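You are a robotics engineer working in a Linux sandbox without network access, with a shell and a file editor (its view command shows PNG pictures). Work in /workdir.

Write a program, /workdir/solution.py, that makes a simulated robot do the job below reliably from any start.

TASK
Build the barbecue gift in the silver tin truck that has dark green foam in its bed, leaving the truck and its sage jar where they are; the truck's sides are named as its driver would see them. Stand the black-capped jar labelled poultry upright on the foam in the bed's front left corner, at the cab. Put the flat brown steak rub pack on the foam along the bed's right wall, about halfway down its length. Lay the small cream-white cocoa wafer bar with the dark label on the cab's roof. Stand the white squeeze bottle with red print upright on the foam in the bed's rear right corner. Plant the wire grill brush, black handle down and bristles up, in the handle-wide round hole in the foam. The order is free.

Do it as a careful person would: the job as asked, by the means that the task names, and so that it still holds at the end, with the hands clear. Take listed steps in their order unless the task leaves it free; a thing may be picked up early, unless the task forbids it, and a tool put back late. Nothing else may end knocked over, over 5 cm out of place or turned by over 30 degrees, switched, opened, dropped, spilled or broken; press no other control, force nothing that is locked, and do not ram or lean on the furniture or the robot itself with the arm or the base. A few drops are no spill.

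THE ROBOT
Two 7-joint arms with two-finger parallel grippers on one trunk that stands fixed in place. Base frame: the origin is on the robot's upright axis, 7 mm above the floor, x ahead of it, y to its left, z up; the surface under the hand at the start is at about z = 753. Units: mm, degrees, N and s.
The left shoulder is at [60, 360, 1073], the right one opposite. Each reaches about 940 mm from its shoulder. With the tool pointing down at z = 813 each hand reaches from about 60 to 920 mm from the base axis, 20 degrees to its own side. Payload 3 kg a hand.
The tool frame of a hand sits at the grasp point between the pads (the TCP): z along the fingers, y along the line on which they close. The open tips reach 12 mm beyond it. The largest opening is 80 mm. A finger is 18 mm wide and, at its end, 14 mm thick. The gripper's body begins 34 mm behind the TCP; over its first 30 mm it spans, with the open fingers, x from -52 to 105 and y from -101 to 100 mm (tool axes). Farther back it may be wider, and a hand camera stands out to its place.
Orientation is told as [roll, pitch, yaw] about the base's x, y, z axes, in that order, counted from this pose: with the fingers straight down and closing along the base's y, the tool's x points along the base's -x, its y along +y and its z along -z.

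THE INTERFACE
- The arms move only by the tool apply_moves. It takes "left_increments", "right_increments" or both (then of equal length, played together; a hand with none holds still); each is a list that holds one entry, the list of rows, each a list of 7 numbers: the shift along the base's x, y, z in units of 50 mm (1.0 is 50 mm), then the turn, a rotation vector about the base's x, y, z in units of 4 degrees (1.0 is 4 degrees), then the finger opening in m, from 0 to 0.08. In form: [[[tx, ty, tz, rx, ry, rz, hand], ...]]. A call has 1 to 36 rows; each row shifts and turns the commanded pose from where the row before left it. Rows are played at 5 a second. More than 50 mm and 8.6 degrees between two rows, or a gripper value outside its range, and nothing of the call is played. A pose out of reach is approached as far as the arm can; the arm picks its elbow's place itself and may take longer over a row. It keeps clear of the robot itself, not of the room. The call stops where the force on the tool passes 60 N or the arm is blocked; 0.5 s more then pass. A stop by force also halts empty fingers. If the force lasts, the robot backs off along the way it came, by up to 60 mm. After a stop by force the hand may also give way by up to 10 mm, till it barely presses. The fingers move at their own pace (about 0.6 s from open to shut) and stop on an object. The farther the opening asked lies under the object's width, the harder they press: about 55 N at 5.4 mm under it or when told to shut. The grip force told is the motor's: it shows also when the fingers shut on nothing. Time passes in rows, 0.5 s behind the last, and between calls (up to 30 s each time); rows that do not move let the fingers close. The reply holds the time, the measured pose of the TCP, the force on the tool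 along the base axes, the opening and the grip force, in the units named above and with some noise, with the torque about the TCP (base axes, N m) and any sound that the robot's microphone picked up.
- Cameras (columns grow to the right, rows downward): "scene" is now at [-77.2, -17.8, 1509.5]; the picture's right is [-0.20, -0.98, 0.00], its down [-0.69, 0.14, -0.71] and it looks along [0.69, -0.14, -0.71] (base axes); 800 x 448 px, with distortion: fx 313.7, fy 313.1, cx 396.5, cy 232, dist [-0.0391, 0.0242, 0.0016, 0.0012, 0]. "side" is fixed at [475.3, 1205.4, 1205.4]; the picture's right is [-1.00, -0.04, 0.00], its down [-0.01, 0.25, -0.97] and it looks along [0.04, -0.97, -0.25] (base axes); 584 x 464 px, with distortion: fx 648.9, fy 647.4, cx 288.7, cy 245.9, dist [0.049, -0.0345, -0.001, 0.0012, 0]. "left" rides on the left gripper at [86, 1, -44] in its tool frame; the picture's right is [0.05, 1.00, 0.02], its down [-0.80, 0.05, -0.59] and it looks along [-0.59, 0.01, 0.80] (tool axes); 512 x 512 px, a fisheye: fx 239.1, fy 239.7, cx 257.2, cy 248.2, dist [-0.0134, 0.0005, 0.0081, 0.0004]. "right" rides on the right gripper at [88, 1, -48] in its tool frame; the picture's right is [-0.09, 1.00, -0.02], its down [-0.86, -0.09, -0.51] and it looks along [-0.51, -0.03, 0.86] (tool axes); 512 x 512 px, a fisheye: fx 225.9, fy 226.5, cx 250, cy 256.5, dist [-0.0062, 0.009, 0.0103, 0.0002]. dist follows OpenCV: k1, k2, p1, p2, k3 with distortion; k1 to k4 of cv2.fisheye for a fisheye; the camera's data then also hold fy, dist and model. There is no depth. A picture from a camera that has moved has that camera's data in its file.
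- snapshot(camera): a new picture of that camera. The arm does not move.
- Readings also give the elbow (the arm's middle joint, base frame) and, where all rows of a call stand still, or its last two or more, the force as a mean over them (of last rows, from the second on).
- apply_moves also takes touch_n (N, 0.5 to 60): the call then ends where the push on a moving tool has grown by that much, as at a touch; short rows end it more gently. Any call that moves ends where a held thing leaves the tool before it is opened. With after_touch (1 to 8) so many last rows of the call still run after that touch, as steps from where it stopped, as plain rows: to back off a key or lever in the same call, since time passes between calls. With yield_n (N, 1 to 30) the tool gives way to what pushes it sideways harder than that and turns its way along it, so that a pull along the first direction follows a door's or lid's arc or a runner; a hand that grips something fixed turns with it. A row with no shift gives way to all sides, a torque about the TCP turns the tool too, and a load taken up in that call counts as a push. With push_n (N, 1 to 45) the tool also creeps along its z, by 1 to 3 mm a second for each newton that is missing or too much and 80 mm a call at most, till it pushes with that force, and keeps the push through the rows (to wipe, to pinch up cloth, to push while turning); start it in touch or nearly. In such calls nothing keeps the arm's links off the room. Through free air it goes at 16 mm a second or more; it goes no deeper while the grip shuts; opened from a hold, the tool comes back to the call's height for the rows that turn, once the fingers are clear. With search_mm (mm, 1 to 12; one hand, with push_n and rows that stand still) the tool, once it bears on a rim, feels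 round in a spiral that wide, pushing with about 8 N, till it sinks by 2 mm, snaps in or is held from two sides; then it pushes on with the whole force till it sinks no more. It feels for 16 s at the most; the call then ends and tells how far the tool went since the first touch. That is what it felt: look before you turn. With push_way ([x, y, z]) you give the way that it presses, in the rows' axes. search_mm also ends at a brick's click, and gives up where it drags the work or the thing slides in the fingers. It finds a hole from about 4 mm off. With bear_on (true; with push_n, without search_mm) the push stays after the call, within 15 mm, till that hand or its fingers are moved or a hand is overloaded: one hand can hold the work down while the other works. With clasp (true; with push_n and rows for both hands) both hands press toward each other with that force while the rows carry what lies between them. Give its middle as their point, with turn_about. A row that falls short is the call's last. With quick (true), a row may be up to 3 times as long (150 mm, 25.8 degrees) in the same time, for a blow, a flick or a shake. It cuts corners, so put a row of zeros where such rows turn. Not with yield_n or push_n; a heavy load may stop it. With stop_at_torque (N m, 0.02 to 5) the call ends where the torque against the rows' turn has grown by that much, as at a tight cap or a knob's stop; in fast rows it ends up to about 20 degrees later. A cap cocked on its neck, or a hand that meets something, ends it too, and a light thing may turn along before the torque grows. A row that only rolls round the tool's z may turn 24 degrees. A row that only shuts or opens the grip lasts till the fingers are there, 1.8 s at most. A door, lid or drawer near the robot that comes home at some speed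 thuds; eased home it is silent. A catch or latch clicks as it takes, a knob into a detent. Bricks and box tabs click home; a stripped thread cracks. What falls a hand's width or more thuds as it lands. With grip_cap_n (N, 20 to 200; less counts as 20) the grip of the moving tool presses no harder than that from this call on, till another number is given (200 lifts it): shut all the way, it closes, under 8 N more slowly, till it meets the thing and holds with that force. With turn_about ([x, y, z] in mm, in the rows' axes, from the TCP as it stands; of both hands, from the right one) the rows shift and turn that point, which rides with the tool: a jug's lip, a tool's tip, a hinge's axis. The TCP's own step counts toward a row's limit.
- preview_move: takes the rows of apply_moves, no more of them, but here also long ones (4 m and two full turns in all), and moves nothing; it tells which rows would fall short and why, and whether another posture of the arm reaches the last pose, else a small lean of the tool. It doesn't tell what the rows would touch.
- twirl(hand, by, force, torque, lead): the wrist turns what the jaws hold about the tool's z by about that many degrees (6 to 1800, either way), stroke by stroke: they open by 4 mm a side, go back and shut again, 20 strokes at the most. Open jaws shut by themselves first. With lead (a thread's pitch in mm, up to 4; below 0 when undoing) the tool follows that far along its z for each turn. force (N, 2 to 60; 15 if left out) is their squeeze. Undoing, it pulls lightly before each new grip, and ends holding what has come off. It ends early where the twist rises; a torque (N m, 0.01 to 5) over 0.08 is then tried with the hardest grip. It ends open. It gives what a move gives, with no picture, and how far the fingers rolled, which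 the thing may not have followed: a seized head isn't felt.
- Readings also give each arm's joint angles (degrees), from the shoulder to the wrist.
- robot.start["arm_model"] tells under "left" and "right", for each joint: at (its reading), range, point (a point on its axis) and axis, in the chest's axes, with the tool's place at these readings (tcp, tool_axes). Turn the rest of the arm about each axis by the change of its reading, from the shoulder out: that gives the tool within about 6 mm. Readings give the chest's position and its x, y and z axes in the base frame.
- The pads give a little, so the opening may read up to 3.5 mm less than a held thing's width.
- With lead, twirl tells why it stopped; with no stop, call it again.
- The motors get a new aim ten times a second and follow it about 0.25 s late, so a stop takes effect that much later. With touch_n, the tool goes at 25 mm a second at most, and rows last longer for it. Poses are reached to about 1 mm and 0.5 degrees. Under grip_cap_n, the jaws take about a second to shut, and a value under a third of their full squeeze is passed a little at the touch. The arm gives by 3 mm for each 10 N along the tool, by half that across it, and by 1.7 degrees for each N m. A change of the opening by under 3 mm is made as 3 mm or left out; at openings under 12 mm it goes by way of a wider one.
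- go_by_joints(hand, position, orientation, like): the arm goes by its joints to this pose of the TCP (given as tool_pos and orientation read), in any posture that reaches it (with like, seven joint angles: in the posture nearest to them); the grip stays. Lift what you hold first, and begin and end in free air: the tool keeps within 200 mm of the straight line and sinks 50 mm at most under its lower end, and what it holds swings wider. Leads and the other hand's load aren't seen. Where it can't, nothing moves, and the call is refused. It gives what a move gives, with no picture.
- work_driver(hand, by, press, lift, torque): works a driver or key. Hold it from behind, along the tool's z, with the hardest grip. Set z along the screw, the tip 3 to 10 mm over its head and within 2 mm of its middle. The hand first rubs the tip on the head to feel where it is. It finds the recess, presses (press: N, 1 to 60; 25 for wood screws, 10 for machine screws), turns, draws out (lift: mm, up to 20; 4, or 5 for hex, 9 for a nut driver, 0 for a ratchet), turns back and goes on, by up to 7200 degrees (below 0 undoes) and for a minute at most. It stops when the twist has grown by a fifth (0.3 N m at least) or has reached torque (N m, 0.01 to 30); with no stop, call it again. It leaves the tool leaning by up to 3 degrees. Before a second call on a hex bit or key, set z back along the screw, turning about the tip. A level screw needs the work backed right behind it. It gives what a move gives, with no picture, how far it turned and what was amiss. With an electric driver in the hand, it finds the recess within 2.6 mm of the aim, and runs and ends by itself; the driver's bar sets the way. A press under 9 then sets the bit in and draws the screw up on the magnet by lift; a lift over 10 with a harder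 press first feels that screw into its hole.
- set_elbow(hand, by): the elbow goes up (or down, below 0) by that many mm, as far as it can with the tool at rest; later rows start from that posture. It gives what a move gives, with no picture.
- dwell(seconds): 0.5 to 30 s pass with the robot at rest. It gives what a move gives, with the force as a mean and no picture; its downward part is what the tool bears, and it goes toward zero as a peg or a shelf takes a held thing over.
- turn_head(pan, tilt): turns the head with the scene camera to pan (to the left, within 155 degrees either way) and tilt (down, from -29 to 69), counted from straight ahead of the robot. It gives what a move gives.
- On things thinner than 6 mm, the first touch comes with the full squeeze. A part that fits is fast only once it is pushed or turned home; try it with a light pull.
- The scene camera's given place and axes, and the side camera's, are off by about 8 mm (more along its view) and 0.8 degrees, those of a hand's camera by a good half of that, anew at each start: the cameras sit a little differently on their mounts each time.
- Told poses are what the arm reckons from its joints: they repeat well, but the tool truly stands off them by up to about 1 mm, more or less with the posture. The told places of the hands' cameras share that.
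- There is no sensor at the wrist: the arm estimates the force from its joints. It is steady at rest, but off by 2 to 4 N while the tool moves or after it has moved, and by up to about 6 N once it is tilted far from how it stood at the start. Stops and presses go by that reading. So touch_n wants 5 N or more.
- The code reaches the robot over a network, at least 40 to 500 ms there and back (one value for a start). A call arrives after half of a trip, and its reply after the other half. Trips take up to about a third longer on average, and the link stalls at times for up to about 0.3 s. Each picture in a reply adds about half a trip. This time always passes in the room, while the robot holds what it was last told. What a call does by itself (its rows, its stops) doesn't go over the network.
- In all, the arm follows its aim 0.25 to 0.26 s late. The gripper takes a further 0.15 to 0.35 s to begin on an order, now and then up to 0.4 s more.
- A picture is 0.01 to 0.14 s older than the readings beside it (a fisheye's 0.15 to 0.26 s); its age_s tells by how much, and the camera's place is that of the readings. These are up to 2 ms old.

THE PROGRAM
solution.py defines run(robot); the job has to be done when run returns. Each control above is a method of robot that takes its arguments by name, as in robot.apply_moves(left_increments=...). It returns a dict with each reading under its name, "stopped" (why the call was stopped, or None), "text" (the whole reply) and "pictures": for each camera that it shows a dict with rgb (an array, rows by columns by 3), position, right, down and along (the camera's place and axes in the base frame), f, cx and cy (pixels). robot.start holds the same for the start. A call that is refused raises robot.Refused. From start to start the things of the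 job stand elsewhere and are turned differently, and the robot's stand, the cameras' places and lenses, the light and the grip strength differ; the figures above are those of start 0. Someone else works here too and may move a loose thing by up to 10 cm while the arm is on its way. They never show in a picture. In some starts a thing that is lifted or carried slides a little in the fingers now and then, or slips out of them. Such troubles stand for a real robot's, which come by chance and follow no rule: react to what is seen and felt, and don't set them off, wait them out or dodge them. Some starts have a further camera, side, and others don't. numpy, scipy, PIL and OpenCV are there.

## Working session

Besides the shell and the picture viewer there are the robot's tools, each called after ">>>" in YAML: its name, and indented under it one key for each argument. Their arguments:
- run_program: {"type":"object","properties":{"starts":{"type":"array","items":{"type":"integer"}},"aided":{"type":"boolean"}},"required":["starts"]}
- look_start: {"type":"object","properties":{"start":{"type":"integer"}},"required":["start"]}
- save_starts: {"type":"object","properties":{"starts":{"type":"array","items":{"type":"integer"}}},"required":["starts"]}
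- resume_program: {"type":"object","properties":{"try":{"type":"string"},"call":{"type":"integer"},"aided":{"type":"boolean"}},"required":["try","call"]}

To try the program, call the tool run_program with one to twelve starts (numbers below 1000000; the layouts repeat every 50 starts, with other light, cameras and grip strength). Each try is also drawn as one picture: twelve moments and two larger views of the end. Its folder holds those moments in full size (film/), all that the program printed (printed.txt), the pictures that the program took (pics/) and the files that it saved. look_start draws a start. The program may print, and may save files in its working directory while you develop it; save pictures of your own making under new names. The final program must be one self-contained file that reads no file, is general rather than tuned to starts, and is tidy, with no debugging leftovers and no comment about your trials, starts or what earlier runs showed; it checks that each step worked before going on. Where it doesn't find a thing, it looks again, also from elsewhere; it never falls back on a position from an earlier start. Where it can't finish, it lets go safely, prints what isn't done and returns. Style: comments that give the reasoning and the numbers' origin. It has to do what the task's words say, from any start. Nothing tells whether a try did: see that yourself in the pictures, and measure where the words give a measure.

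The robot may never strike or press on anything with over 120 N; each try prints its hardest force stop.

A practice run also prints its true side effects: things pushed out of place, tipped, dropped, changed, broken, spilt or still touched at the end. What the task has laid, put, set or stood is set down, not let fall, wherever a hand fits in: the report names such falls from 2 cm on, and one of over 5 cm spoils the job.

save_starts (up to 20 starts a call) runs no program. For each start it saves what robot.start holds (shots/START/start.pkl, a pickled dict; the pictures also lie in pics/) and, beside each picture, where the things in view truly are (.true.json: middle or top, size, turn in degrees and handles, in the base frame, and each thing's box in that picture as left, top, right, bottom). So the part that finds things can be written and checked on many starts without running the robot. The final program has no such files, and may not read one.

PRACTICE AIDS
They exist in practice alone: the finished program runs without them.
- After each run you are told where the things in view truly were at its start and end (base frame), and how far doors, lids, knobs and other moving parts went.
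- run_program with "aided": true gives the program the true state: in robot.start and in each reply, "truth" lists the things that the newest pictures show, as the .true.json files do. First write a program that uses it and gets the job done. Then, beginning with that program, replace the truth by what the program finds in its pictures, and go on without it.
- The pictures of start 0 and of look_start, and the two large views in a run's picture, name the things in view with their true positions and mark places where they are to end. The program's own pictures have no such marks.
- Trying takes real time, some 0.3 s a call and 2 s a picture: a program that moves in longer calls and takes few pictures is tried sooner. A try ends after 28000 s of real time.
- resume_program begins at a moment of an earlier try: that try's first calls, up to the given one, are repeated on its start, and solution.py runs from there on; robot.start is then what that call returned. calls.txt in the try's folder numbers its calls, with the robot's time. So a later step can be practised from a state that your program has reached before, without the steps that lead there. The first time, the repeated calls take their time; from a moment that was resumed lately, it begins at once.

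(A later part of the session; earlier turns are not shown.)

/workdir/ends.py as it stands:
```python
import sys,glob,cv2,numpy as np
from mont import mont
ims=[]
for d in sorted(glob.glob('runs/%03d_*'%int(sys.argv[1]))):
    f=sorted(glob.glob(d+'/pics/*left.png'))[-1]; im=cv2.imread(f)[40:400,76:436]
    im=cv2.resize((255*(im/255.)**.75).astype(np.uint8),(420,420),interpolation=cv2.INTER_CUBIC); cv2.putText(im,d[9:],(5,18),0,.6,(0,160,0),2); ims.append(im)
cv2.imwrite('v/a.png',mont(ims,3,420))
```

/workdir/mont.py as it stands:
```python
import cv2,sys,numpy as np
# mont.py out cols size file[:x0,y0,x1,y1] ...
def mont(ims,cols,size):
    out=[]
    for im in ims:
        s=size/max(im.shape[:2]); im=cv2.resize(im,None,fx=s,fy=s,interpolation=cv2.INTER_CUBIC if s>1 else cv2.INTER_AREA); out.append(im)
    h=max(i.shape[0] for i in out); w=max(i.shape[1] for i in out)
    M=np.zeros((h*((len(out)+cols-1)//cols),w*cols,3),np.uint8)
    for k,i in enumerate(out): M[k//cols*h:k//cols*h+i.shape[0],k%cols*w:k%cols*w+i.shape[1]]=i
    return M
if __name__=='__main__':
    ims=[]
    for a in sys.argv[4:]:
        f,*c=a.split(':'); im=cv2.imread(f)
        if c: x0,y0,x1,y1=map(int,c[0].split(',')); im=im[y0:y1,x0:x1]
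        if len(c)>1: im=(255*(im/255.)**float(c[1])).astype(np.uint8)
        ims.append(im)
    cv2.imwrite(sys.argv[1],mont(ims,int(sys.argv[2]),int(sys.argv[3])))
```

View /workdir/v/a.png

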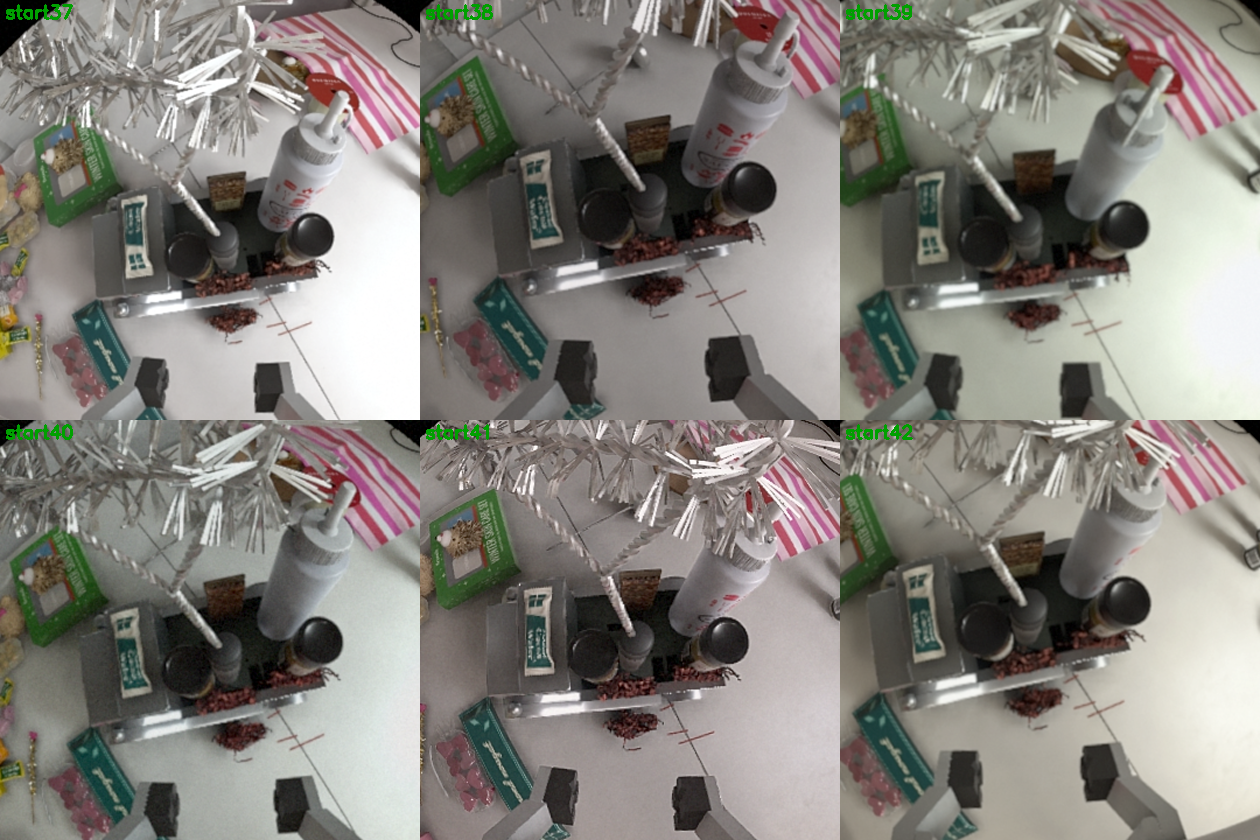

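```bash
cd /workdir && sed -n 100,345p src/a_camera.py; sed -n 152,233p src/c_sight.py; sed -n 270,375p src/c_sight.py
```

```text
    """Tool axes with the fingers tilted from straight down towards a heading.

    The camera is put on the upper side, where it is clear of the work and looks down on it.
    """
    return turn("z", towards) @ turn("y", -tilt) @ turn("z", 180) @ TOOL_DOWN


class Box:
    def __init__(self, xs, ys, zs):
        self.low, self.high = np.array([xs, ys, zs], float).T
        self.corners = lattice(xs, ys, zs)

    def distance(self, points):
        over = np.maximum(self.low - points, points - self.high)
        return np.linalg.norm(np.maximum(over, 0), axis=-1) + np.minimum(over.max(-1), 0)

    def span(self, eye, rays):
        """Where rays enter and leave it, in multiples of their length; a miss leaves before it enters."""
        a, b = (self.low - eye) / (rays + 1e-12), (self.high - eye) / (rays + 1e-12)
        return np.minimum(a, b).max(-1), np.maximum(a, b).min(-1)

    def skin(self, pitch=14):
        """Points on its surface, a finger's thickness apart."""
        points = lattice(*[np.linspace(a, b, int((b - a) / pitch) + 2) for a, b in zip(self.low, self.high)])
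        return points[self.distance(points) > -0.1]


class Cylinder:
    def __init__(self, radius, zs, at=(0, 0)):
        self.radius, self.zs, self.at = radius, zs, np.array(at, float)
        self.corners = np.vstack([self.ring(z, 48) for z in zs])

    def ring(self, z, count):
        return circle(self.radius, z, count) + [*self.at, 0]

    def distance(self, points):
        out = np.linalg.norm(points[..., :2] - self.at, axis=-1) - self.radius
        over = np.maximum(self.zs[0] - points[..., 2], points[..., 2] - self.zs[1])
        return np.hypot(np.maximum(out, 0), np.maximum(over, 0)) + np.minimum(np.maximum(out, over), 0)

    def span(self, eye, rays):
        offset, flat = eye[:2] - self.at, (rays[..., :2] ** 2).sum(-1) + 1e-12
        middle = -(rays[..., :2] @ offset) / flat
        square = middle ** 2 - (offset @ offset - self.radius ** 2) / flat
        half = np.sign(square) * np.sqrt(np.abs(square))
        a, b = ((z - eye[2]) / (rays[..., 2] + 1e-12) for z in self.zs)
        return np.maximum(middle - half, np.minimum(a, b)), np.minimum(middle + half, np.maximum(a, b))

    def skin(self, pitch=14):
        heights = np.linspace(*self.zs, int(np.ptp(self.zs) / pitch) + 2)
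        return np.vstack([self.ring(z, int(6.3 * self.radius / pitch) + 3) for z in heights])


class Barrel(Cylinder):
    """A cylinder whose outline follows a bulging profile of radii and heights."""

    def __init__(self, *profile):
        super().__init__(max(profile)[0], (profile[0][1], profile[-1][1]))
        self.corners = np.vstack([circle(radius, z, 48) for radius, z in profile])


def hidden(solids, eye, points):
    """Which points have over 2 mm of a solid between them and the eye."""
    rays = points - eye
    result = np.zeros(points.shape[:-1], bool)
    for solid in solids:
        near, far = solid.span(eye, rays)
        result |= (np.minimum(far, 1) - np.maximum(near, 0)) * np.linalg.norm(rays, axis=-1) > 2
    return result


# ----------------------------------------------------------------------------------------------
# Cameras
# ----------------------------------------------------------------------------------------------

def sample(image, pixels, how=cv2.INTER_LINEAR):
    """The image's values at a two-dimensional array of pixels; zero outside."""
    return cv2.remap(image, pixels.astype(np.float32), None, how)


class View:
    """A picture of a hand's fisheye camera, with the tool's pose when it was taken."""

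    def __init__(self, picture, tool, opening, mount):
        self.rgb, self.tool, self.opening, self.mount = picture["rgb"], tool, opening, mount
        axes = Rotation.from_matrix(np.array([picture[k] for k in ("right", "down", "along")]).T)
        self.told = pose(axes.as_matrix(), picture["position"])
        self.focal = np.array([picture["f"], picture["fy"]])
        self.centre = np.array([picture["cx"], picture["cy"]])
        self.angles = np.linspace(0, 1.5, 400)      # OpenCV's fisheye model as a table, to go both ways by
        self.radii = self.angles * np.polyval([*picture["dist"][::-1], 1], self.angles ** 2)

    @property
    def camera(self):
        return self.told @ self.mount.error

    @property
    def eye(self):
        return self.camera[:3, 3]

    def project(self, points):
        local = apply(inverse(self.camera), points)
        off_axis = np.hypot(local[..., 0], local[..., 1]) + 1e-9
        radius = np.interp(np.arctan2(off_axis, local[..., 2]), self.angles, self.radii)
        return local[..., :2] * (radius / off_axis)[..., None] * self.focal + self.centre

    def local_rays(self, pixels):
        flat = (np.asarray(pixels, float) - self.centre) / self.focal
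        angle = np.interp(np.linalg.norm(flat, axis=-1), self.radii, self.angles)[..., None]
        return np.concatenate([unit(flat) * np.sin(angle), np.cos(angle)], -1)

    def open_sight(self):
        """1 where a pixel shows the room; 0 outside the lens's circle and on the hand itself."""
        height, width = self.rgb.shape[:2]
        pixels = np.stack(np.meshgrid(np.arange(0.5, width, 2), np.arange(0.5, height, 2)), -1)
        camera = inverse(self.tool) @ self.camera
        hand = [Box((-20, 20), (-110, 110), (-110, -33))]
        for side in (-1, 1):
            for ys, zs in (((-1.5, 15.5), (-11, 13)), ((6, 22), (-17, -7)), ((8, 28), (-36, -15))):
                hand.append(Box((-11, 11), sorted(side * (self.opening / 2 + y) for y in ys), zs))
        own = hidden(hand, camera[:3, 3], apply(camera, 300 * self.local_rays(pixels)))
        radius = np.linalg.norm(pixels - self.centre, axis=-1)
        rim = np.percentile(radius[cv2.blur(self.rgb, (5, 5))[::2, ::2, 1] > 40], 99.7)
        return cv2.resize((~own & (radius < rim - 6)).astype(np.float32), (width, height))

    def white(self):
        """The table's colour: it fills most of the brighter part of every picture."""
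        pixels = cv2.blur(self.rgb, (3, 3))[self.open_sight > 0.5][::7].astype(np.float32)
        light = pixels[pixels.sum(1) >= np.percentile(pixels.sum(1), 45)]
        unclipped = light[light.max(1) < 248]
        return np.median(unclipped if len(unclipped) > 300 else light, 0)

    def shades(self):
        """The picture for finding edges. The root evens out the contrast of dark and light ones."""
        return np.sqrt(cv2.GaussianBlur(self.rgb / self.white, (0, 0), 0.7) + 0.03)

    def kinds(self):
        """Masks of the kinds of surface that tell the things apart.

        Brightness counts against the table nearby and hue as log ratios against its white, so that
        neither the light nor a camera's cast matters. The table's hue stays within about 0.15.
        """
        colour = cv2.GaussianBlur(self.rgb / self.white, (0, 0), 1.0)
        grey = colour.mean(2)
        nearby = cv2.morphologyEx(cv2.blur(grey, (7, 7)), cv2.MORPH_CLOSE, np.ones((81, 81)))
        light = grey / np.clip(cv2.blur(nearby, (31, 31)), 0.7, None)
        red, green, blue = np.moveaxis(np.log(colour + 0.05), 2, 0)
        warm, yellow = red - green, green - blue
        tint = np.hypot(warm, yellow)
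        grain = cv2.blur(np.abs(grey - cv2.GaussianBlur(grey, (0, 0), 2.5)), (7, 7))
        table = np.float32((light > 0.62) & (tint < 0.2))
        yellower = yellow - cv2.blur(yellow * table, (71, 71)) / (cv2.blur(table, (71, 71)) + 0.01)
        pale = (light > 0.33) & (tint < 0.2)
        masks = {
            "table": table,
            "pale": pale,
            "coolness": pale * np.clip(0.5 - warm - 2 * yellow, 0, 1),      # blue against red and green
            "dark": (light < 0.48) & (tint < 0.3),
            "tin": (light < 0.8) & (tint < 0.2),
            "teal": (light < 0.66) & (warm < -0.17) & (np.abs(yellow) < 0.22),
            # By degrees, since the pack's gloss pales its brown when it is seen at a slant.
            "brown": np.clip((warm + yellow - 0.05) / 0.12, 0, 1) * (
                (light < 0.85) & (tint < 0.55) & (np.minimum(warm, yellow) > 0.3 * np.maximum(warm, yellow))),
            "black": np.clip((0.36 - light) / 0.12, 0, 1) * (tint < 0.3),     # darker than any shadow
            "ochre": np.clip((yellow - np.abs(warm) - 0.06) / 0.12, 0, 1),
            # The bottle's white is some 0.06 bluer than the table's; shadows are yellower.
            "bluish": np.clip((-yellow - 0.015) / 0.03, 0, 1) * (light > np.where(tint < 0.2, 0.3, 0.7)),
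            # The bar's wrapper is some 0.05 yellower than the table round it.
            "cream": np.clip((yellower - 0.012) / 0.025, 0, 1) * (light > 0.75) * (tint < 0.15),
            "wiry": (grain > 0.025) & (tint < 0.2),
            "gaudy": tint > 0.3,
        }
        return {name: np.uint8(255 * self.open_sight * mask) for name, mask in masks.items()}

    def shows(self, kind, pixels):
        """How surely each of the pixels shows this kind of surface, from 0 to 1."""
        return sample(self.kinds[kind], pixels) / np.float32(255)

    def edge_ways(self):
        """For each of 8 directions, where a sharp edge across it lies within 2 pixels."""
        grey = cv2.GaussianBlur(self.shades.mean(2), (0, 0), 1.0)
        dx, dy = cv2.Sobel(grey, -1, 1, 0) / 8, cv2.Sobel(grey, -1, 0, 1) / 8
        slope, way = np.hypot(dx, dy), np.arctan2(dy, dx)
        sharp = (slope > 0.005) & (slope > 1.25 * cv2.blur(slope, (9, 9)))      # shadows are soft
        return np.array([cv2.dilate((sharp & (np.abs(np.cos(way - k * np.pi / 8)) > 0.96)).astype(np.uint8),
                                    np.ones((3, 3))) for k in range(8)])

    def features(self):
        """Rays to distinct spots, and their descriptors. The shadows are lifted for the dark truck's sake."""
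        grey = (255 * (cv2.cvtColor(self.rgb, cv2.COLOR_RGB2GRAY) / 255) ** 0.7).astype(np.uint8)
        keys, descriptors = cv2.SIFT_create(contrastThreshold=0.015).detectAndCompute(grey, None)
        # OpenCV's SIFT doubles the picture first, which shifts its points by a quarter pixel.
        return self.local_rays(np.array([key.pt for key in keys]) - 0.25), descriptors


class Mount:
    """How a hand's camera truly sits, as a correction to its told pose."""
    error = np.eye(4)


def calibrate(views):
    """Finds the mounts' errors: those under which the rays to one spot from two pictures meet."""
    pairs = []
    for (i, a), (j, b) in itertools.combinations(enumerate(views), 2):
        if np.linalg.norm(a.eye - b.eye) > 30:
            pairs += [(i, j, a.features[0][best.queryIdx], b.features[0][best.trainIdx])
                      for best, second in cv2.BFMatcher().knnMatch(a.features[1], b.features[1], k=2)
                      if best.distance < 0.8 * second.distance]
    first, second, ray_a, ray_b = (np.array(column) for column in zip(*pairs))
    told = np.array([view.told for view in views])
    mounts = list(dict.fromkeys(view.mount for view in views))
    owner = [mounts.index(view.mount) for view in views]

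    def misses(unknowns):
        """By how many pixels each pair of rays misses, and whether it meets beyond the fingers, 110 mm off."""
        sixes = unknowns.reshape(-1, 6)
        cameras = told @ np.array([nudge(six) for six in sixes[owner] + sixes[len(mounts):]])
        a = np.einsum("nij,nj->ni", cameras[first, :3, :3], ray_a)
        b = np.einsum("nij,nj->ni", cameras[second, :3, :3], ray_b)
        base = cameras[second, :3, 3] - cameras[first, :3, 3]
        normal = np.cross(a, b)
        size = (normal ** 2).sum(1) + 1e-12
        far = np.array([(np.cross(base, ray) * normal).sum(1) / size for ray in (b, a)])
        slant = np.hypot(*[np.linalg.norm(np.cross(base, ray), axis=1) for ray in (a, b)])
        return (base * normal).sum(1) / slant * views[0].focal[0], far.min(0) > 110

    # A mount is off by some 5 mm (more along its view) and half a degree, a told pose by a tenth of that.
    spread = np.r_[np.tile([5, 5, 9, 0.5, 0.5, 0.5], len(mounts)),
                   np.tile([0.4, 0.4, 0.4, 0.05, 0.05, 0.05], len(views))]
    unknowns = np.zeros(len(spread))
    for gate in (12, 4, 2, 1.2):        # pixels
        miss, beyond_hand = misses(unknowns)
        keep = beyond_hand & (np.abs(miss) < gate)
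        unknowns = optimize.least_squares(
            lambda x: np.r_[np.arctan(misses(x)[0][keep] * 2 / gate) * gate / 2, 0.5 * x / spread],
            unknowns, x_scale=spread, max_nfev=6).x
    for mount, six in zip(mounts, unknowns.reshape(-1, 6)):
        mount.error = nudge(six)


class Survey:
    """What several pictures agree on, level by level over the table."""
    PITCH = 4.0         # about two pixels, from the height at which the hands look round

    def __init__(self, views, table, middle=(580, 30), radius=720):
        self.views, self.table = views, table
        # The grid goes on beyond the radius, as the brush does beyond its middle, but not beyond the table.
        axes = [np.arange(m - h, m + h, self.PITCH) for m, h in zip(middle, np.minimum(radius + 260, (520, 720)))]
        self.grid = np.stack(np.meshgrid(*axes, [table], indexing="ij"), -1)[:, :, 0]
        x, y, _ = np.moveaxis(self.grid, 2, 0)
        self.within = (np.hypot(x - middle[0], y - middle[1]) < radius) & (x > NEAREST) & (np.hypot(x, y) < FARTHEST)
        self.levels = {}

    def coverage(self, points):
        """How well points are seen, from 0 to 1: a few glimpses may match anything by chance."""
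        seen = sum(sample(view.open_sight, view.project(points)) for view in self.views)
        return np.minimum(1, seen / min(3, 0.7 * len(self.views)))

    def level(self, height, kind):
        """The share of the pictures that show this kind of surface at each point of the grid."""
        height = self.PITCH * round(height / self.PITCH)
        if (height, kind) not in self.levels:
            count, total = 0.5, 0
            for view in self.views:
                pixels = view.project(self.grid + height * UP)
                count, total = count + sample(view.open_sight, pixels), total + view.shows(kind, pixels)
            self.levels[height, kind] = total / count
        return self.levels[height, kind]

    def score_marks(self, thing, attitude):
        """How well the thing's marks fit at each point of the grid."""
        def shares(kind, points):
            return [np.roll(self.level(z, kind), (round(-x / self.PITCH), round(-y / self.PITCH)), (0, 1))
                    for x, y, z in apply(attitude, points) if z > 0]

        marks, around = thing.marks_at(attitude), thing.around
        if attitude[2, 2] < 0.9:        # a point just over a lying thing has it behind in every picture
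            around = around[np.abs((around - thing.middle) @ attitude[2, :3]) < 10]
        main, *others = (np.mean(shares(kind, points), 0) for kind, points in marks.items())
        # Something larger of the same colour shows it at one of the points around, at least.
        score = np.maximum(0, main - 0.7 * np.max(shares(next(iter(marks)), around), 0))
        return score * np.prod(others, 0) * np.mean(shares("table", around), 0)

    def score_flanks(self, thing, attitude):
        """For a cylinder of the table's own colour: how much of its two flanks shows as an edge."""
        body = thing.solids[0]
        axis = apply(attitude, lattice([0], [0], np.linspace(body.zs[0] + 12, body.zs[1] - 8, 6)))
        white, grey, dark = (self.level(axis[3, 2], kind) for kind in ("table", "tin", "dark"))
        likely = self.within & (np.maximum(white, grey) - dark > 0.35)
        centres = self.grid[likely][:, None] + axis
        hits, count = 0, 0
        for view in self.views:
            across = body.radius * unit(np.cross(centres[:, :1] - view.eye, attitude[:3, 2]))
            for flank in (centres + across, centres - across):
                pixels = view.project(flank)
                run = pixels[:, -1] - pixels[:, 0]
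                way = np.round(np.arctan2(run[:, 0], -run[:, 1]) * 8 / np.pi).astype(int) % 8
                columns, rows = np.moveaxis(np.clip(np.round(pixels).astype(int), 0, min(view.rgb.shape[:2]) - 1), 2, 0)
                weight = view.open_sight[rows, columns] * np.minimum(1, np.linalg.norm(run, axis=1) / 50)[:, None]
                hits = hits + (view.edge_ways[way[:, None], rows, columns] * weight).sum(1)
                count = count + weight.sum(1)
        score = np.zeros(likely.shape, np.float32)
        score[likely] = hits / (count + 8)
        return score

    def guesses(self, thing, rest, score, count):
        """The likeliest poses of a thing that rests in a given way, at least 30 mm apart."""
        rest = shifted(rest, apply(rest, thing.middle) * [-1, -1, 0])
        yaws = np.arange(0, 360, 5) if thing.has_heading(rest) else [0]
        attitudes = [pose(turn("z", yaw)) @ rest for yaw in yaws]
        scores = np.array([score(thing, attitude) for attitude in attitudes])
        scores = ndimage.uniform_filter(scores, (3, 1, 1), mode="wrap")
        best = cv2.GaussianBlur(scores.max(0), (0, 0), 0.6) * self.within * self.coverage(self.grid + 40 * UP) ** 2
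        best *= best == ndimage.maximum_filter(best, 5)     # a wide patch is not to use up all the guesses
        for _ in range(count):
            at = np.unravel_index(best.argmax(), best.shape)
            if best[at] > 0:
                yield shifted(attitudes[scores[:, at[0], at[1]].argmax()], self.grid[at])
            best[np.linalg.norm(self.grid - self.grid[at], axis=-1) < 30] = 0

def merit_of(sighting):
    return sighting[0]


def first_found(results):
    """The first result that is not None, if there is one."""
    return next((result for result in results if result is not None), None)


class Clutter:
    """The other things on the table, which are colourful: the space that is so in most pictures."""
    CELL = 2 * Survey.PITCH
    # The far right of the table has a black glue gun and a clear glass of glue sticks, which no colour gives away.
    GLUE_CORNER = Box((570, 900), (-1000, -470), (-1, 115))

    def __init__(self, survey, things):
        heights = np.arange(0, 130, self.CELL)      # the gift box, the tallest of them, is lower than that
        self.cells = cells = survey.grid[::2, ::2, None] + heights[:, None] * UP
        full = np.dstack([survey.level(z, "gaudy")[::2, ::2] > 0.66 for z in heights])
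        full = np.logical_and.accumulate(full, axis=2)          # nothing floats
        bare = cv2.medianBlur(survey.level(0, "table"), 5)[::2, ::2] > 0.45
        for thing in things:
            full &= thing.distance(cells) > 14
        self.fill(full | (self.GLUE_CORNER.distance(cells - survey.table * UP) < 0))
        self.ground = cells[:, :, 0]
        self.elbow_room = ndimage.distance_transform_edt(np.pad(bare, 1), self.CELL)[1:-1, 1:-1]

    def fill(self, full):
        self.full = full
        self.gaps = ndimage.distance_transform_edt(~np.pad(full, ((0, 0), (0, 0), (0, 22))), self.CELL)

    def flatten_round(self, thing):
        """Pictures from above can't tell a sheet from a mound; round a thing, the fingers' touch may have to."""
        self.fill(self.full & (thing.distance(self.cells) > 70))

    def distance(self, points):
        return ndimage.map_coordinates(self.gaps, self.cells_at(points), order=1, mode="nearest")

    def share_under(self, points):
        """The share of the points that are over clutter."""
        return np.mean(self.distance(points * [1, 1, 0]) < self.CELL)

    def room_at(self, points):
        """How far the bare table reaches round the spot under each point."""
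        return ndimage.map_coordinates(self.elbow_room, self.cells_at(points)[:2], order=1)

    def cells_at(self, points):
        return np.moveaxis((points - self.ground[0, 0]) / self.CELL, -1, 0)


# The lines of print on a jar's label: height on the jar, size of the small letters, length and blackness.
COMMON_PRINT = [(55.5, 3, 28, 0.8), (23.5, 3, 19, 0.9)]     # the brand and three leaves
LABELS = {"Poultry Seasoning": [(43.5, 4, 23, 1), (35.5, 4, 32, 1)],
          "Garlic Powder": [(43, 5, 26, 1), (32, 5, 32, 1)],
          "Smoked Paprika": [(43.5, 5, 32, 1), (33, 5, 32, 1)]}


def unrolled(jar, view, bearings, heights):
    """The brightness of the jar's side, laid flat, and how squarely each spot of it is seen."""
    angle, height = np.meshgrid(np.radians(bearings), heights)
    outward = np.dstack([np.cos(angle), np.sin(angle), 0 * angle])
    points = jar.pose[:3, 3] + 21.2 * outward + height[..., None] * UP
    pixels = view.project(points)
    facing = (unit(view.eye - points) * outward).sum(2) * sample(view.open_sight, pixels)
    return sample(view.rgb / view.white, pixels, cv2.INTER_CUBIC).mean(2), facing


def label_bearing(jar, views):
    """Where the white label, 115 degrees of the dark jar's round, most likely faces."""
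    bearings = np.arange(0, 360, 3)
    light, count = 0.4 * 0.01, 0.01     # a side that no picture shows counts as middling grey
    for view in views:
        grey, facing = unrolled(jar, view, bearings, np.arange(22, 62, 4))
        weight = np.maximum(0, facing - 0.25) * (300 / np.linalg.norm(view.eye - jar.place)) ** 2
        light, count = light + (np.minimum(grey, 0.6) * weight).mean(0), count + weight.mean(0)
    return bearings[ndimage.uniform_filter1d(light / count, 115 // 3, mode="wrap").argmax()]


def reads_poultry(jar, view):
    """How much better the label's print matches "Poultry Seasoning" than the other jars' names.

    Single letters blur, but the lines' lengths and spacing tell the names apart: the right one
    gives about 0.1 and a wrong one about -0.2. Where no label is legible, it gives 0.
    """
    pitch = 0.5
    seen_from = heading(view.eye - jar.place)
    grey, _ = unrolled(jar, view, seen_from + np.degrees(np.arange(-34, 34, pitch) / 21.2), np.arange(8, 72, pitch))
    grey = cv2.GaussianBlur(grey, (0, 0), 1)
    paper = cv2.morphologyEx(grey, cv2.MORPH_CLOSE, np.ones((19, 5)))
    ink = cv2.GaussianBlur(1 - grey / (paper + 0.01), (0, 0), 3, sigmaY=1).astype(np.float32)
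    matches = {}
    for name, lines in LABELS.items():
        # An error of a mm or two in the jar's place stretches and slants the print by some 6 percent.
        for stretch, slant in itertools.product((0.94, 1, 1.06), (-0.06, 0, 0.06)):
            along, up = np.meshgrid(np.arange(-19, 19.1, pitch), np.arange(20, 60, pitch))
            up = 40 + (up - 40) * stretch + slant * along
            layout = sum(density * (np.abs(along) < length / 2) * (np.abs(up - z) < size / 2)
                         for z, size, length, density in [*lines, *COMMON_PRINT])
            layout = cv2.GaussianBlur(layout.astype(np.float32), (0, 0), 3, sigmaY=2)
            matches[name] = max(matches.get(name, 0), cv2.matchTemplate(ink, layout, cv2.TM_CCOEFF_NORMED).max())
    is_legible = max(matches.values()) > 0.72       # the jar's other sides match no name so well
    return is_legible * (matches.pop("Poultry Seasoning") - max(matches.values()))
```

>>> run_program:
  starts: [43,44,45,46,47,48,49]

```text
start 43: the program ran to its end; ended at 494 s after 276 calls; force stops 0; side effects: none; picture: runs/030_start43/film.png
truly, at the start (base frame, mm): poultry jar middle [542.0, 188.0, 798.0], turned -22.0 degrees; truck bed's front left corner top [796.0, 174.0, 794.0], turned 65.0 degrees; steak rub pack middle [401.0, -346.0, 799.0], turned 50.0 degrees; truck bed's right side top [846.0, 117.0, 799.0], turned 65.0 degrees; cocoa candy bar middle [575.0, 310.0, 757.0], turned 157.0 degrees; gift truck roof top [842.0, 207.0, 872.0], turned 65.0 degrees; squeeze bottle middle [621.0, -95.0, 836.0], turned 102.0 degrees; truck bed's rear right corner top [797.0, 46.0, 796.0], turned 65.0 degrees; grill brush middle [405.0, 41.0, 763.0], turned -78.0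 degrees; round foam hole top [782.0, 139.0, 768.0], turned 65.0 degrees; nozzle tip cap middle [621.0, -95.0, 960.0], turned 102.0 degrees; nozzle cap middle [621.0, -95.0, 936.0], turned 102.0 degrees; cap tether middle [606.0, -81.0, 935.0]; jar cap middle [542.0, 188.0, 839.0], turned -22.0 degrees; jar cap middle [664.0, -271.0, 839.0], turned -96.0 degrees; jar cap middle [746.0, 64.0, 887.0], turned -117.0 degrees
truly, at the end (base frame, mm): poultry jar middle [795.0, 173.0, 840.0], turned 14.0 degrees; truck bed's front left corner top [796.0, 172.0, 793.0], turned 65.0 degrees; steak rub pack middle [841.0, 95.0, 846.0], turned 65.0 degrees; truck bed's right side top [845.0, 115.0, 798.0], turned 65.0 degrees; cocoa candy bar middle [843.0, 205.0, 878.0], turned 155.0 degrees; gift truck roof top [841.0, 205.0, 871.0], turned 65.0 degrees; squeeze bottle middle [799.0, 43.0, 881.0], turned 107.0 degrees; truck bed's rear right corner top [796.0, 44.0, 795.0], turned 65.0 degrees; grill brush middle [805.0, 154.0, 942.0], turned 35.0 degrees; round foam hole top [782.0, 137.0, 767.0], turned 65.0 degrees; glue gun switch middle [656.0, -606.0, 849.0], slid to 0.0 (shut 0.0, open 9.0); stick-on gift bow middle [602.0, 574.0, 761.0], turned -42.0 degrees; hot glue stick middle [672.0, -598.0, 838.0], turned 53.0 degrees; hot glue gun middle [649.0, -609.0, 804.0], turned 25.0 degrees; box lid middle [648.0, 706.0, 847.0], turned -94.0 degrees; glue gun trigger middle [649.0, -609.0, 787.0], turned to -0.0 degrees (shut 0.0, open 26.0)
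truly, parts that move: glue gun switch slides from 0 (shut) to 9 (open) mm: 0 at the start, 0 to 0 on the way, 0 at the end; glue gun trigger turns from 0 (shut) to 26 (open) degrees: -0 at the start, -0 to -0 on the way, -0 at the end; gift truck front left wheel turns from 0 (shut) to 360 (open) degrees: -0 at the start, -5.6 to 2.2 on the way, -5.6 at the end; gift truck rear left wheel turns from 0 (shut) to 360 (open) degrees: -0 at the start, -5.6 to 0.7 on the way, -5.6 at the end; gift truck rear right wheel turns from 0 (shut) to 360 (open) degrees: 0.7 at the start, 0 to 0.7 on the way, -0 at the end

start 44: the program ran to its end; ended at 494 s after 287 calls; force stops 0; side effects: none; picture: runs/030_start44/film.png
truly, at the start (base frame, mm): poultry jar middle [465.0, 292.0, 807.0], turned -62.0 degrees; truck bed's front left corner top [748.0, 111.0, 803.0], turned 66.0 degrees; steak rub pack middle [624.0, -197.0, 808.0], turned -47.0 degrees; truck bed's right side top [798.0, 55.0, 808.0], turned 66.0 degrees; cocoa candy bar middle [348.0, 135.0, 766.0], turned 12.0 degrees; gift truck roof top [793.0, 144.0, 881.0], turned 66.0 degrees; squeeze bottle middle [548.0, -203.0, 845.0], turned 67.0 degrees; truck bed's rear right corner top [750.0, -17.0, 805.0], turned 66.0 degrees; grill brush middle [340.0, 8.0, 773.0], turned -110.0 degrees; round foam hole top [734.0, 75.0, 777.0], turned 66.0 degrees; nozzle tip cap middle [548.0, -203.0, 969.0], turned 67.0 degrees; cap tether middle [544.0, -183.0, 945.0]; nozzle cap middle [548.0, -203.0, 946.0], turned 67.0 degrees; jar cap middle [465.0, 292.0, 849.0], turned -62.0 degrees; jar cap middle [632.0, -326.0, 849.0], turned -165.0 degrees; jar cap middle [699.0, -1.0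, 897.0], turned -116.0 degrees
truly, at the end (base frame, mm): poultry jar middle [749.0, 112.0, 850.0], turned -56.0 degrees; truck bed's front left corner top [749.0, 113.0, 803.0], turned 66.0 degrees; steak rub pack middle [795.0, 37.0, 856.0], turned -114.0 degrees; truck bed's right side top [800.0, 57.0, 808.0], turned 66.0 degrees; cocoa candy bar middle [795.0, 144.0, 887.0], turned 156.0 degrees; gift truck roof top [794.0, 147.0, 881.0], turned 66.0 degrees; squeeze bottle middle [753.0, -17.0, 890.0], turned 89.0 degrees; truck bed's rear right corner top [751.0, -15.0, 805.0], turned 66.0 degrees; grill brush middle [758.0, 93.0, 951.0], turned 36.0 degrees; round foam hole top [736.0, 77.0, 777.0], turned 66.0 degrees; glue gun switch middle [619.0, -671.0, 858.0], slid to 0.0 (shut 0.0, open 9.0); hot glue stick middle [635.0, -664.0, 847.0], turned 53.0 degrees; box lid middle [605.0, 622.0, 851.0], turned -140.0 degrees; hot glue gun middle [612.0, -675.0, 813.0], turned 26.0 degrees; stick-on gift bow middle [457.0, 514.0, 770.0], turned -74.0 degrees; glue gun trigger middle [612.0, -675.0, 796.0], turned to -0.0 degrees (shut 0.0, open 26.0)
truly, parts that move: glue gun switch slides from 0 (shut) to 9 (open) mm: 0 at the start, 0 to 0 on the way, 0 at the end; glue gun trigger turns from 0 (shut) to 26 (open) degrees: -0 at the start, -0 to -0 on the way, -0 at the end; gift truck front left wheel turns from 0 (shut) to 360 (open) degrees: 0 at the start, 0 to 5.6 on the way, 5.6 at the end; gift truck rear left wheel turns from 0 (shut) to 360 (open) degrees: 0 at the start, 0 to 5.6 on the way, 5.6 at the end; gift truck rear right wheel turns from 0 (shut) to 360 (open) degrees: 5.6 at the start, 5.6 to 5.6 on the way, 5.6 at the end

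start 45: the program ran to its end; ended at 502 s after 283 calls; force stops 0; side effects: none; picture: runs/030_start45/film.png
truly, at the start (base frame, mm): poultry jar middle [521.0, 258.0, 802.0], turned -1.0 degrees; truck bed's front left corner top [767.0, 46.0, 798.0], turned 66.0 degrees; steak rub pack middle [564.0, -304.0, 803.0], turned 3.0 degrees; truck bed's right side top [817.0, -10.0, 803.0], turned 66.0 degrees; cocoa candy bar middle [310.0, 105.0, 762.0], turned -125.0 degrees; gift truck roof top [813.0, 79.0, 876.0], turned 66.0 degrees; squeeze bottle middle [615.0, -216.0, 841.0], turned 142.0 degrees; truck bed's rear right corner top [768.0, -81.0, 800.0], turned 66.0 degrees; grill brush middle [361.0, -101.0, 768.0], turned -80.0 degrees; round foam hole top [753.0, 11.0, 772.0], turned 66.0 degrees; nozzle tip cap middle [615.0, -216.0, 964.0], turned 142.0 degrees; cap tether middle [595.0, -216.0, 940.0]; nozzle cap middle [615.0, -216.0, 941.0], turned 142.0 degrees; jar cap middle [521.0, 258.0, 844.0], turned -1.0 degrees; jar cap middle [717.0, -64.0, 892.0], turned -116.0 degrees; jar cap middle [640.0, -407.0, 844.0], turned -114.0 degrees
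truly, at the end (base frame, mm): poultry jar middle [766.0, 44.0, 845.0], turned 5.0 degrees; truck bed's front left corner top [766.0, 44.0, 798.0], turned 66.0 degrees; steak rub pack middle [813.0, -31.0, 851.0], turned 65.0 degrees; truck bed's right side top [817.0, -13.0, 803.0], turned 66.0 degrees; cocoa candy bar middle [815.0, 76.0, 882.0], turned 156.0 degrees; gift truck roof top [812.0, 77.0, 876.0], turned 66.0 degrees; squeeze bottle middle [768.0, -85.0, 885.0], turned 133.0 degrees; truck bed's rear right corner top [767.0, -84.0, 800.0], turned 66.0 degrees; grill brush middle [774.0, 24.0, 946.0], turned 36.0 degrees; glue gun switch middle [630.0, -734.0, 854.0], slid to 0.0 (shut 0.0, open 9.0); box lid middle [628.0, 531.0, 848.0], turned -65.0 degrees; hot glue stick middle [646.0, -727.0, 842.0], turned 53.0 degrees; hot glue gun middle [622.0, -738.0, 808.0], turned 26.0 degrees; glue gun trigger middle [623.0, -737.0, 791.0], turned to -0.0 degrees (shut 0.0, open 26.0); gift box middle [628.0, 531.0, 802.0], turned -65.0 degrees; stick-on gift bow middle [523.0, 391.0, 766.0], turned -150.0 degrees
truly, parts that move: glue gun switch slides from 0 (shut) to 9 (open) mm: 0 at the start, 0 to 0 on the way, 0 at the end; glue gun trigger turns from 0 (shut) to 26 (open) degrees: -0 at the start, -0 to -0 on the way, -0 at the end; gift truck front left wheel turns from 0 (shut) to 360 (open) degrees: -0 at the start, -5.6 to -0 on the way, -5.6 at the end; gift truck rear left wheel turns from 0 (shut) to 360 (open) degrees: -0 at the start, -5.6 to -0 on the way, -5.6 at the end; gift truck rear right wheel turns from 0 (shut) to 360 (open) degrees: -0.3 at the start, -5.6 to -0.3 on the way, -5.6 at the end

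start 46: the program ran to its end; ended at 597 s after 339 calls; force stops 0; side effects: none; picture: runs/030_start46/film.png
truly, at the start (base frame, mm): poultry jar middle [569.0, 252.0, 804.0], turned -171.0 degrees; truck bed's front left corner top [767.0, 185.0, 800.0], turned 73.0 degrees; steak rub pack middle [353.0, -359.0, 805.0], turned -44.0 degrees; truck bed's right side top [824.0, 135.0, 805.0], turned 73.0 degrees; cocoa candy bar middle [244.0, 196.0, 764.0], turned 111.0 degrees; gift truck roof top [809.0, 223.0, 878.0], turned 73.0 degrees; squeeze bottle middle [623.0, -18.0, 843.0], turned 149.0 degrees; truck bed's rear right corner top [784.0, 58.0, 802.0], turned 73.0 degrees; grill brush middle [387.0, 8.0, 770.0], turned -83.0 degrees; round foam hole top [758.0, 148.0, 774.0], turned 73.0 degrees; nozzle tip cap middle [623.0, -18.0, 966.0], turned 149.0 degrees; cap tether middle [603.0, -20.0, 942.0]; nozzle cap middle [623.0, -18.0, 943.0], turned 149.0 degrees; jar cap middle [569.0, 252.0, 846.0], turned -171.0 degrees; jar cap middle [707.0, -269.0, 846.0], turned -104.0 degrees; jar cap middle [731.0, 69.0, 894.0], turned -109.0 degrees
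truly, at the end (base frame, mm): poultry jar middle [767.0, 181.0, 847.0], turned 172.0 degrees; truck bed's front left corner top [767.0, 182.0, 800.0], turned 73.0 degrees; steak rub pack middle [822.0, 112.0, 853.0], turned 73.0 degrees; truck bed's right side top [824.0, 132.0, 805.0], turned 73.0 degrees; cocoa candy bar middle [812.0, 223.0, 884.0], turned -17.0 degrees; gift truck roof top [809.0, 221.0, 878.0], turned 73.0 degrees; squeeze bottle middle [783.0, 53.0, 887.0], turned 56.0 degrees; truck bed's rear right corner top [784.0, 55.0, 802.0], turned 73.0 degrees; grill brush middle [780.0, 166.0, 948.0], turned 43.0 degrees; box lid middle [548.0, 646.0, 847.0], turned -54.0 degrees; stick-on gift bow middle [543.0, 495.0, 768.0], turned -103.0 degrees; gift box middle [548.0, 646.0, 802.0], turned -54.0 degrees; foil heart bag middle [689.0, 443.0, 769.0], turned 3.0 degrees; glue gun switch middle [726.0, -606.0, 856.0], slid to 0.0 (shut 0.0, open 9.0); nougat multipack middle [678.0, 371.0, 766.0], turned 4.0 degrees; hot glue stick middle [741.0, -597.0, 844.0], turned 59.0 degrees
truly, parts that move: glue gun switch slides from 0 (shut) to 9 (open) mm: 0 at the start, 0 to 0 on the way, 0 at the end; gift truck front left wheel turns from 0 (shut) to 360 (open) degrees: -0 at the start, -5.7 to -0 on the way, -5.6 at the end; gift truck rear left wheel turns from 0 (shut) to 360 (open) degrees: -0 at the start, -5.7 to -0 on the way, -5.6 at the end; glue gun trigger turns from 0 (shut) to 26 (open) degrees: -0 at the start, -0 to -0 on the way, -0 at the end; gift truck front right wheel turns from 0 (shut) to 360 (open) degrees: -0 at the start, -5.6 to -0 on the way, -5.6 at the end; gift truck rear right wheel turns from 0 (shut) to 360 (open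) degrees: -5.5 at the start, -5.6 to -5.5 on the way, -5.6 at the end

start 47: the program ran to its end; ended at 481 s after 270 calls; force stops 0; side effects: none; picture: runs/030_start47/film.png
truly, at the start (base frame, mm): poultry jar middle [515.0, 218.0, 815.0], turned 85.0 degrees; truck bed's front left corner top [757.0, 132.0, 811.0], turned 66.0 degrees; steak rub pack middle [577.0, -242.0, 816.0], turned -29.0 degrees; truck bed's right side top [807.0, 75.0, 816.0], turned 66.0 degrees; cocoa candy bar middle [494.0, 142.0, 775.0], turned 154.0 degrees; gift truck roof top [803.0, 165.0, 889.0], turned 66.0 degrees; squeeze bottle middle [636.0, -114.0, 854.0], turned -117.0 degrees; truck bed's rear right corner top [758.0, 4.0, 813.0], turned 66.0 degrees; grill brush middle [362.0, 12.0, 781.0], turned -87.0 degrees; round foam hole top [743.0, 96.0, 785.0], turned 66.0 degrees; nozzle tip cap middle [636.0, -114.0, 977.0], turned -117.0 degrees; cap tether middle [639.0, -134.0, 953.0]; nozzle cap middle [636.0, -114.0, 954.0], turned -117.0 degrees; jar cap middle [628.0, -317.0, 857.0], turned -143.0 degrees; jar cap middle [515.0, 218.0, 857.0], turned 85.0 degrees; jar cap middle [707.0, 21.0, 905.0], turned -116.0 degrees
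truly, at the end (base frame, mm): poultry jar middle [757.0, 128.0, 858.0], turned 106.0 degrees; truck bed's front left corner top [757.0, 128.0, 811.0], turned 66.0 degrees; steak rub pack middle [803.0, 52.0, 864.0], turned 65.0 degrees; truck bed's right side top [807.0, 72.0, 816.0], turned 66.0 degrees; cocoa candy bar middle [804.0, 165.0, 896.0], turned -24.0 degrees; gift truck roof top [802.0, 162.0, 889.0], turned 66.0 degrees; squeeze bottle middle [759.0, -3.0, 898.0], turned -112.0 degrees; truck bed's rear right corner top [758.0, 1.0, 813.0], turned 66.0 degrees; grill brush middle [765.0, 109.0, 959.0], turned 36.0 degrees; round foam hole top [743.0, 93.0, 785.0], turned 66.0 degrees; glue gun switch middle [618.0, -648.0, 867.0], slid to 0.0 (shut 0.0, open 9.0); hot glue stick middle [634.0, -641.0, 855.0], turned 53.0 degrees; box lid middle [577.0, 641.0, 861.0], turned -89.0 degrees; hot glue gun middle [610.0, -652.0, 821.0], turned 26.0 degrees; stick-on gift bow middle [575.0, 485.0, 779.0], turned -151.0 degrees; glue gun trigger middle [611.0, -652.0, 805.0], turned to -0.0 degrees (shut 0.0, open 26.0)
truly, parts that move: glue gun switch slides from 0 (shut) to 9 (open) mm: 0 at the start, 0 to 0 on the way, 0 at the end; glue gun trigger turns from 0 (shut) to 26 (open) degrees: -0 at the start, -0 to -0 on the way, -0 at the end; gift truck front left wheel turns from 0 (shut) to 360 (open) degrees: -0 at the start, -5.6 to -0 on the way, -5.6 at the end; gift truck rear left wheel turns from 0 (shut) to 360 (open) degrees: -0 at the start, -5.4 to -0 on the way, -5.4 at the end; gift truck rear right wheel turns from 0 (shut) to 360 (open) degrees: -5.6 at the start, -5.7 to -5.6 on the way, -5.7 at the end

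start 48: the program ran to its end; ended at 534 s after 293 calls; force stops 0; side effects: none; picture: runs/030_start48/film.png
truly, at the start (base frame, mm): poultry jar middle [591.0, 196.0, 809.0], turned 3.0 degrees; truck bed's front left corner top [806.0, 122.0, 805.0], turned 64.0 degrees; steak rub pack middle [575.0, -178.0, 810.0], turned 49.0 degrees; truck bed's right side top [854.0, 63.0, 810.0], turned 64.0 degrees; cocoa candy bar middle [440.0, 388.0, 768.0], turned -167.0 degrees; gift truck roof top [853.0, 153.0, 883.0], turned 64.0 degrees; squeeze bottle middle [631.0, -38.0, 847.0], turned 5.0 degrees; truck bed's rear right corner top [803.0, -6.0, 807.0], turned 64.0 degrees; grill brush middle [395.0, 39.0, 775.0], turned -104.0 degrees; round foam hole top [791.0, 87.0, 779.0], turned 64.0 degrees; nozzle tip cap middle [631.0, -38.0, 971.0], turned 5.0 degrees; nozzle cap middle [631.0, -38.0, 948.0], turned 5.0 degrees; cap tether middle [646.0, -24.0, 947.0]; jar cap middle [675.0, -323.0, 851.0], turned -125.0 degrees; jar cap middle [752.0, 13.0, 899.0], turned -118.0 degrees; sage jar middle [752.0, 13.0, 857.0], turned -118.0 degrees
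truly, at the end (base frame, mm): poultry jar middle [807.0, 119.0, 852.0], turned -39.0 degrees; truck bed's front left corner top [807.0, 118.0, 805.0], turned 64.0 degrees; steak rub pack middle [850.0, 41.0, 858.0], turned 64.0 degrees; truck bed's right side top [855.0, 60.0, 810.0], turned 64.0 degrees; cocoa candy bar middle [857.0, 152.0, 889.0], turned 154.0 degrees; gift truck roof top [853.0, 150.0, 883.0], turned 64.0 degrees; squeeze bottle middle [804.0, -11.0, 892.0], turned -6.0 degrees; truck bed's rear right corner top [804.0, -9.0, 807.0], turned 64.0 degrees; grill brush middle [817.0, 101.0, 953.0], turned 34.0 degrees; glue gun switch middle [643.0, -654.0, 860.0], slid to 0.0 (shut 0.0, open 9.0); hot glue stick middle [660.0, -647.0, 849.0], turned 50.0 degrees; stick-on gift bow middle [570.0, 507.0, 772.0], turned -97.0 degrees; hot glue gun middle [636.0, -657.0, 815.0], turned 24.0 degrees; glue gun trigger middle [636.0, -657.0, 798.0], turned to -0.0 degrees (shut 0.0, open 26.0); glue gun board middle [598.0, -675.0, 763.0], turned -94.0 degrees; box lid middle [702.0, 650.0, 855.0], turned -75.0 degrees
truly, parts that move: glue gun switch slides from 0 (shut) to 9 (open) mm: 0 at the start, 0 to 0 on the way, 0 at the end; glue gun trigger turns from 0 (shut) to 26 (open) degrees: -0 at the start, -0 to -0 on the way, -0 at the end; gift truck front left wheel turns from 0 (shut) to 360 (open) degrees: -0 at the start, -5.6 to -0 on the way, -5.6 at the end; gift truck rear left wheel turns from 0 (shut) to 360 (open) degrees: -0 at the start, -5.7 to -0 on the way, -5.7 at the end; gift truck rear right wheel turns from 0 (shut) to 360 (open) degrees: -5.6 at the start, -5.7 to -5.6 on the way, -5.6 at the end
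Setback: the fingers missed it

start 49: the program ran to its end; ended at 517 s after 283 calls; force stops 0; side effects: none; picture: runs/030_start49/film.png
truly, at the start (base frame, mm): poultry jar middle [491.0, 272.0, 816.0], turned -58.0 degrees; truck bed's front left corner top [793.0, 121.0, 812.0], turned 74.0 degrees; steak rub pack middle [719.0, -247.0, 817.0], turned -143.0 degrees; truck bed's right side top [850.0, 72.0, 817.0], turned 74.0 degrees; cocoa candy bar middle [326.0, 81.0, 776.0], turned -97.0 degrees; gift truck roof top [833.0, 160.0, 890.0], turned 74.0 degrees; squeeze bottle middle [589.0, -233.0, 855.0], turned -41.0 degrees; truck bed's rear right corner top [812.0, -6.0, 814.0], turned 74.0 degrees; grill brush middle [409.0, -77.0, 782.0], turned -101.0 degrees; round foam hole top [784.0, 84.0, 786.0], turned 74.0 degrees; nozzle tip cap middle [589.0, -233.0, 978.0], turned -41.0 degrees; cap tether middle [609.0, -235.0, 954.0]; nozzle cap middle [589.0, -233.0, 955.0], turned -41.0 degrees; jar cap middle [491.0, 272.0, 858.0], turned -58.0 degrees; jar cap middle [730.0, -343.0, 858.0], turned -64.0 degrees; jar cap middle [759.0, 4.0, 906.0], turned -108.0 degrees
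truly, at the end (base frame, mm): poultry jar middle [792.0, 117.0, 859.0], turned -58.0 degrees; truck bed's front left corner top [793.0, 118.0, 812.0], turned 74.0 degrees; steak rub pack middle [850.0, 50.0, 865.0], turned -106.0 degrees; truck bed's right side top [851.0, 69.0, 817.0], turned 74.0 degrees; cocoa candy bar middle [836.0, 157.0, 896.0], turned 164.0 degrees; gift truck roof top [833.0, 157.0, 890.0], turned 74.0 degrees; squeeze bottle middle [815.0, -7.0, 900.0], turned -10.0 degrees; truck bed's rear right corner top [813.0, -8.0, 814.0], turned 74.0 degrees; grill brush middle [806.0, 102.0, 960.0], turned 44.0 degrees; round foam hole top [784.0, 81.0, 786.0], turned 74.0 degrees; box lid middle [595.0, 600.0, 865.0], turned -103.0 degrees; stick-on gift bow middle [494.0, 463.0, 780.0], turned -60.0 degrees; gift box middle [595.0, 600.0, 817.0], turned -103.0 degrees; foil heart bag middle [681.0, 375.0, 781.0], turned -5.0 degrees; glue gun switch middle [768.0, -671.0, 868.0], slid to 0.0 (shut 0.0, open 9.0); hot glue stick middle [783.0, -662.0, 856.0], turned 61.0 degrees
truly, parts that move: glue gun switch slides from 0 (shut) to 9 (open) mm: 0 at the start, 0 to 0 on the way, 0 at the end; gift truck front left wheel turns from 0 (shut) to 360 (open) degrees: -0 at the start, -6 to -0 on the way, -5.6 at the end; gift truck rear left wheel turns from 0 (shut) to 360 (open) degrees: -0 at the start, -7.2 to -0 on the way, -6.4 at the end; glue gun trigger turns from 0 (shut) to 26 (open) degrees: -0 at the start, -0 to -0 on the way, -0 at the end; gift truck rear right wheel turns from 0 (shut) to 360 (open) degrees: -0.7 at the start, -4.7 to -0.7 on the way, -4.7 at the end
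```

```bash
cd /workdir; sed -i 's/mont(ims,3,420)/mont(ims,4,340)/' ends.py; python3 ends.py 30; cmp solution.py v/solution_028.py && echo same; cat runs/028_*/printed.txt runs/029_*/printed.txt runs/030_*/printed.txt; grep -n -i "start [0-9]\|trial\b\|debug\|earlier run" solution.py
```

```text
same
Setback: the steak rub pack slipped out of the fingers
Setback: it didn't come to stand
Setback: it didn't come to stand
Setback: the cocoa wafer bar isn't where it was
Setback: the fingers missed it
710:            trial = pivot @ nudge(x * spread) @ start
711:            return np.concatenate([((view.project(apply(trial, points)) - edges) * normals).sum(1)
```

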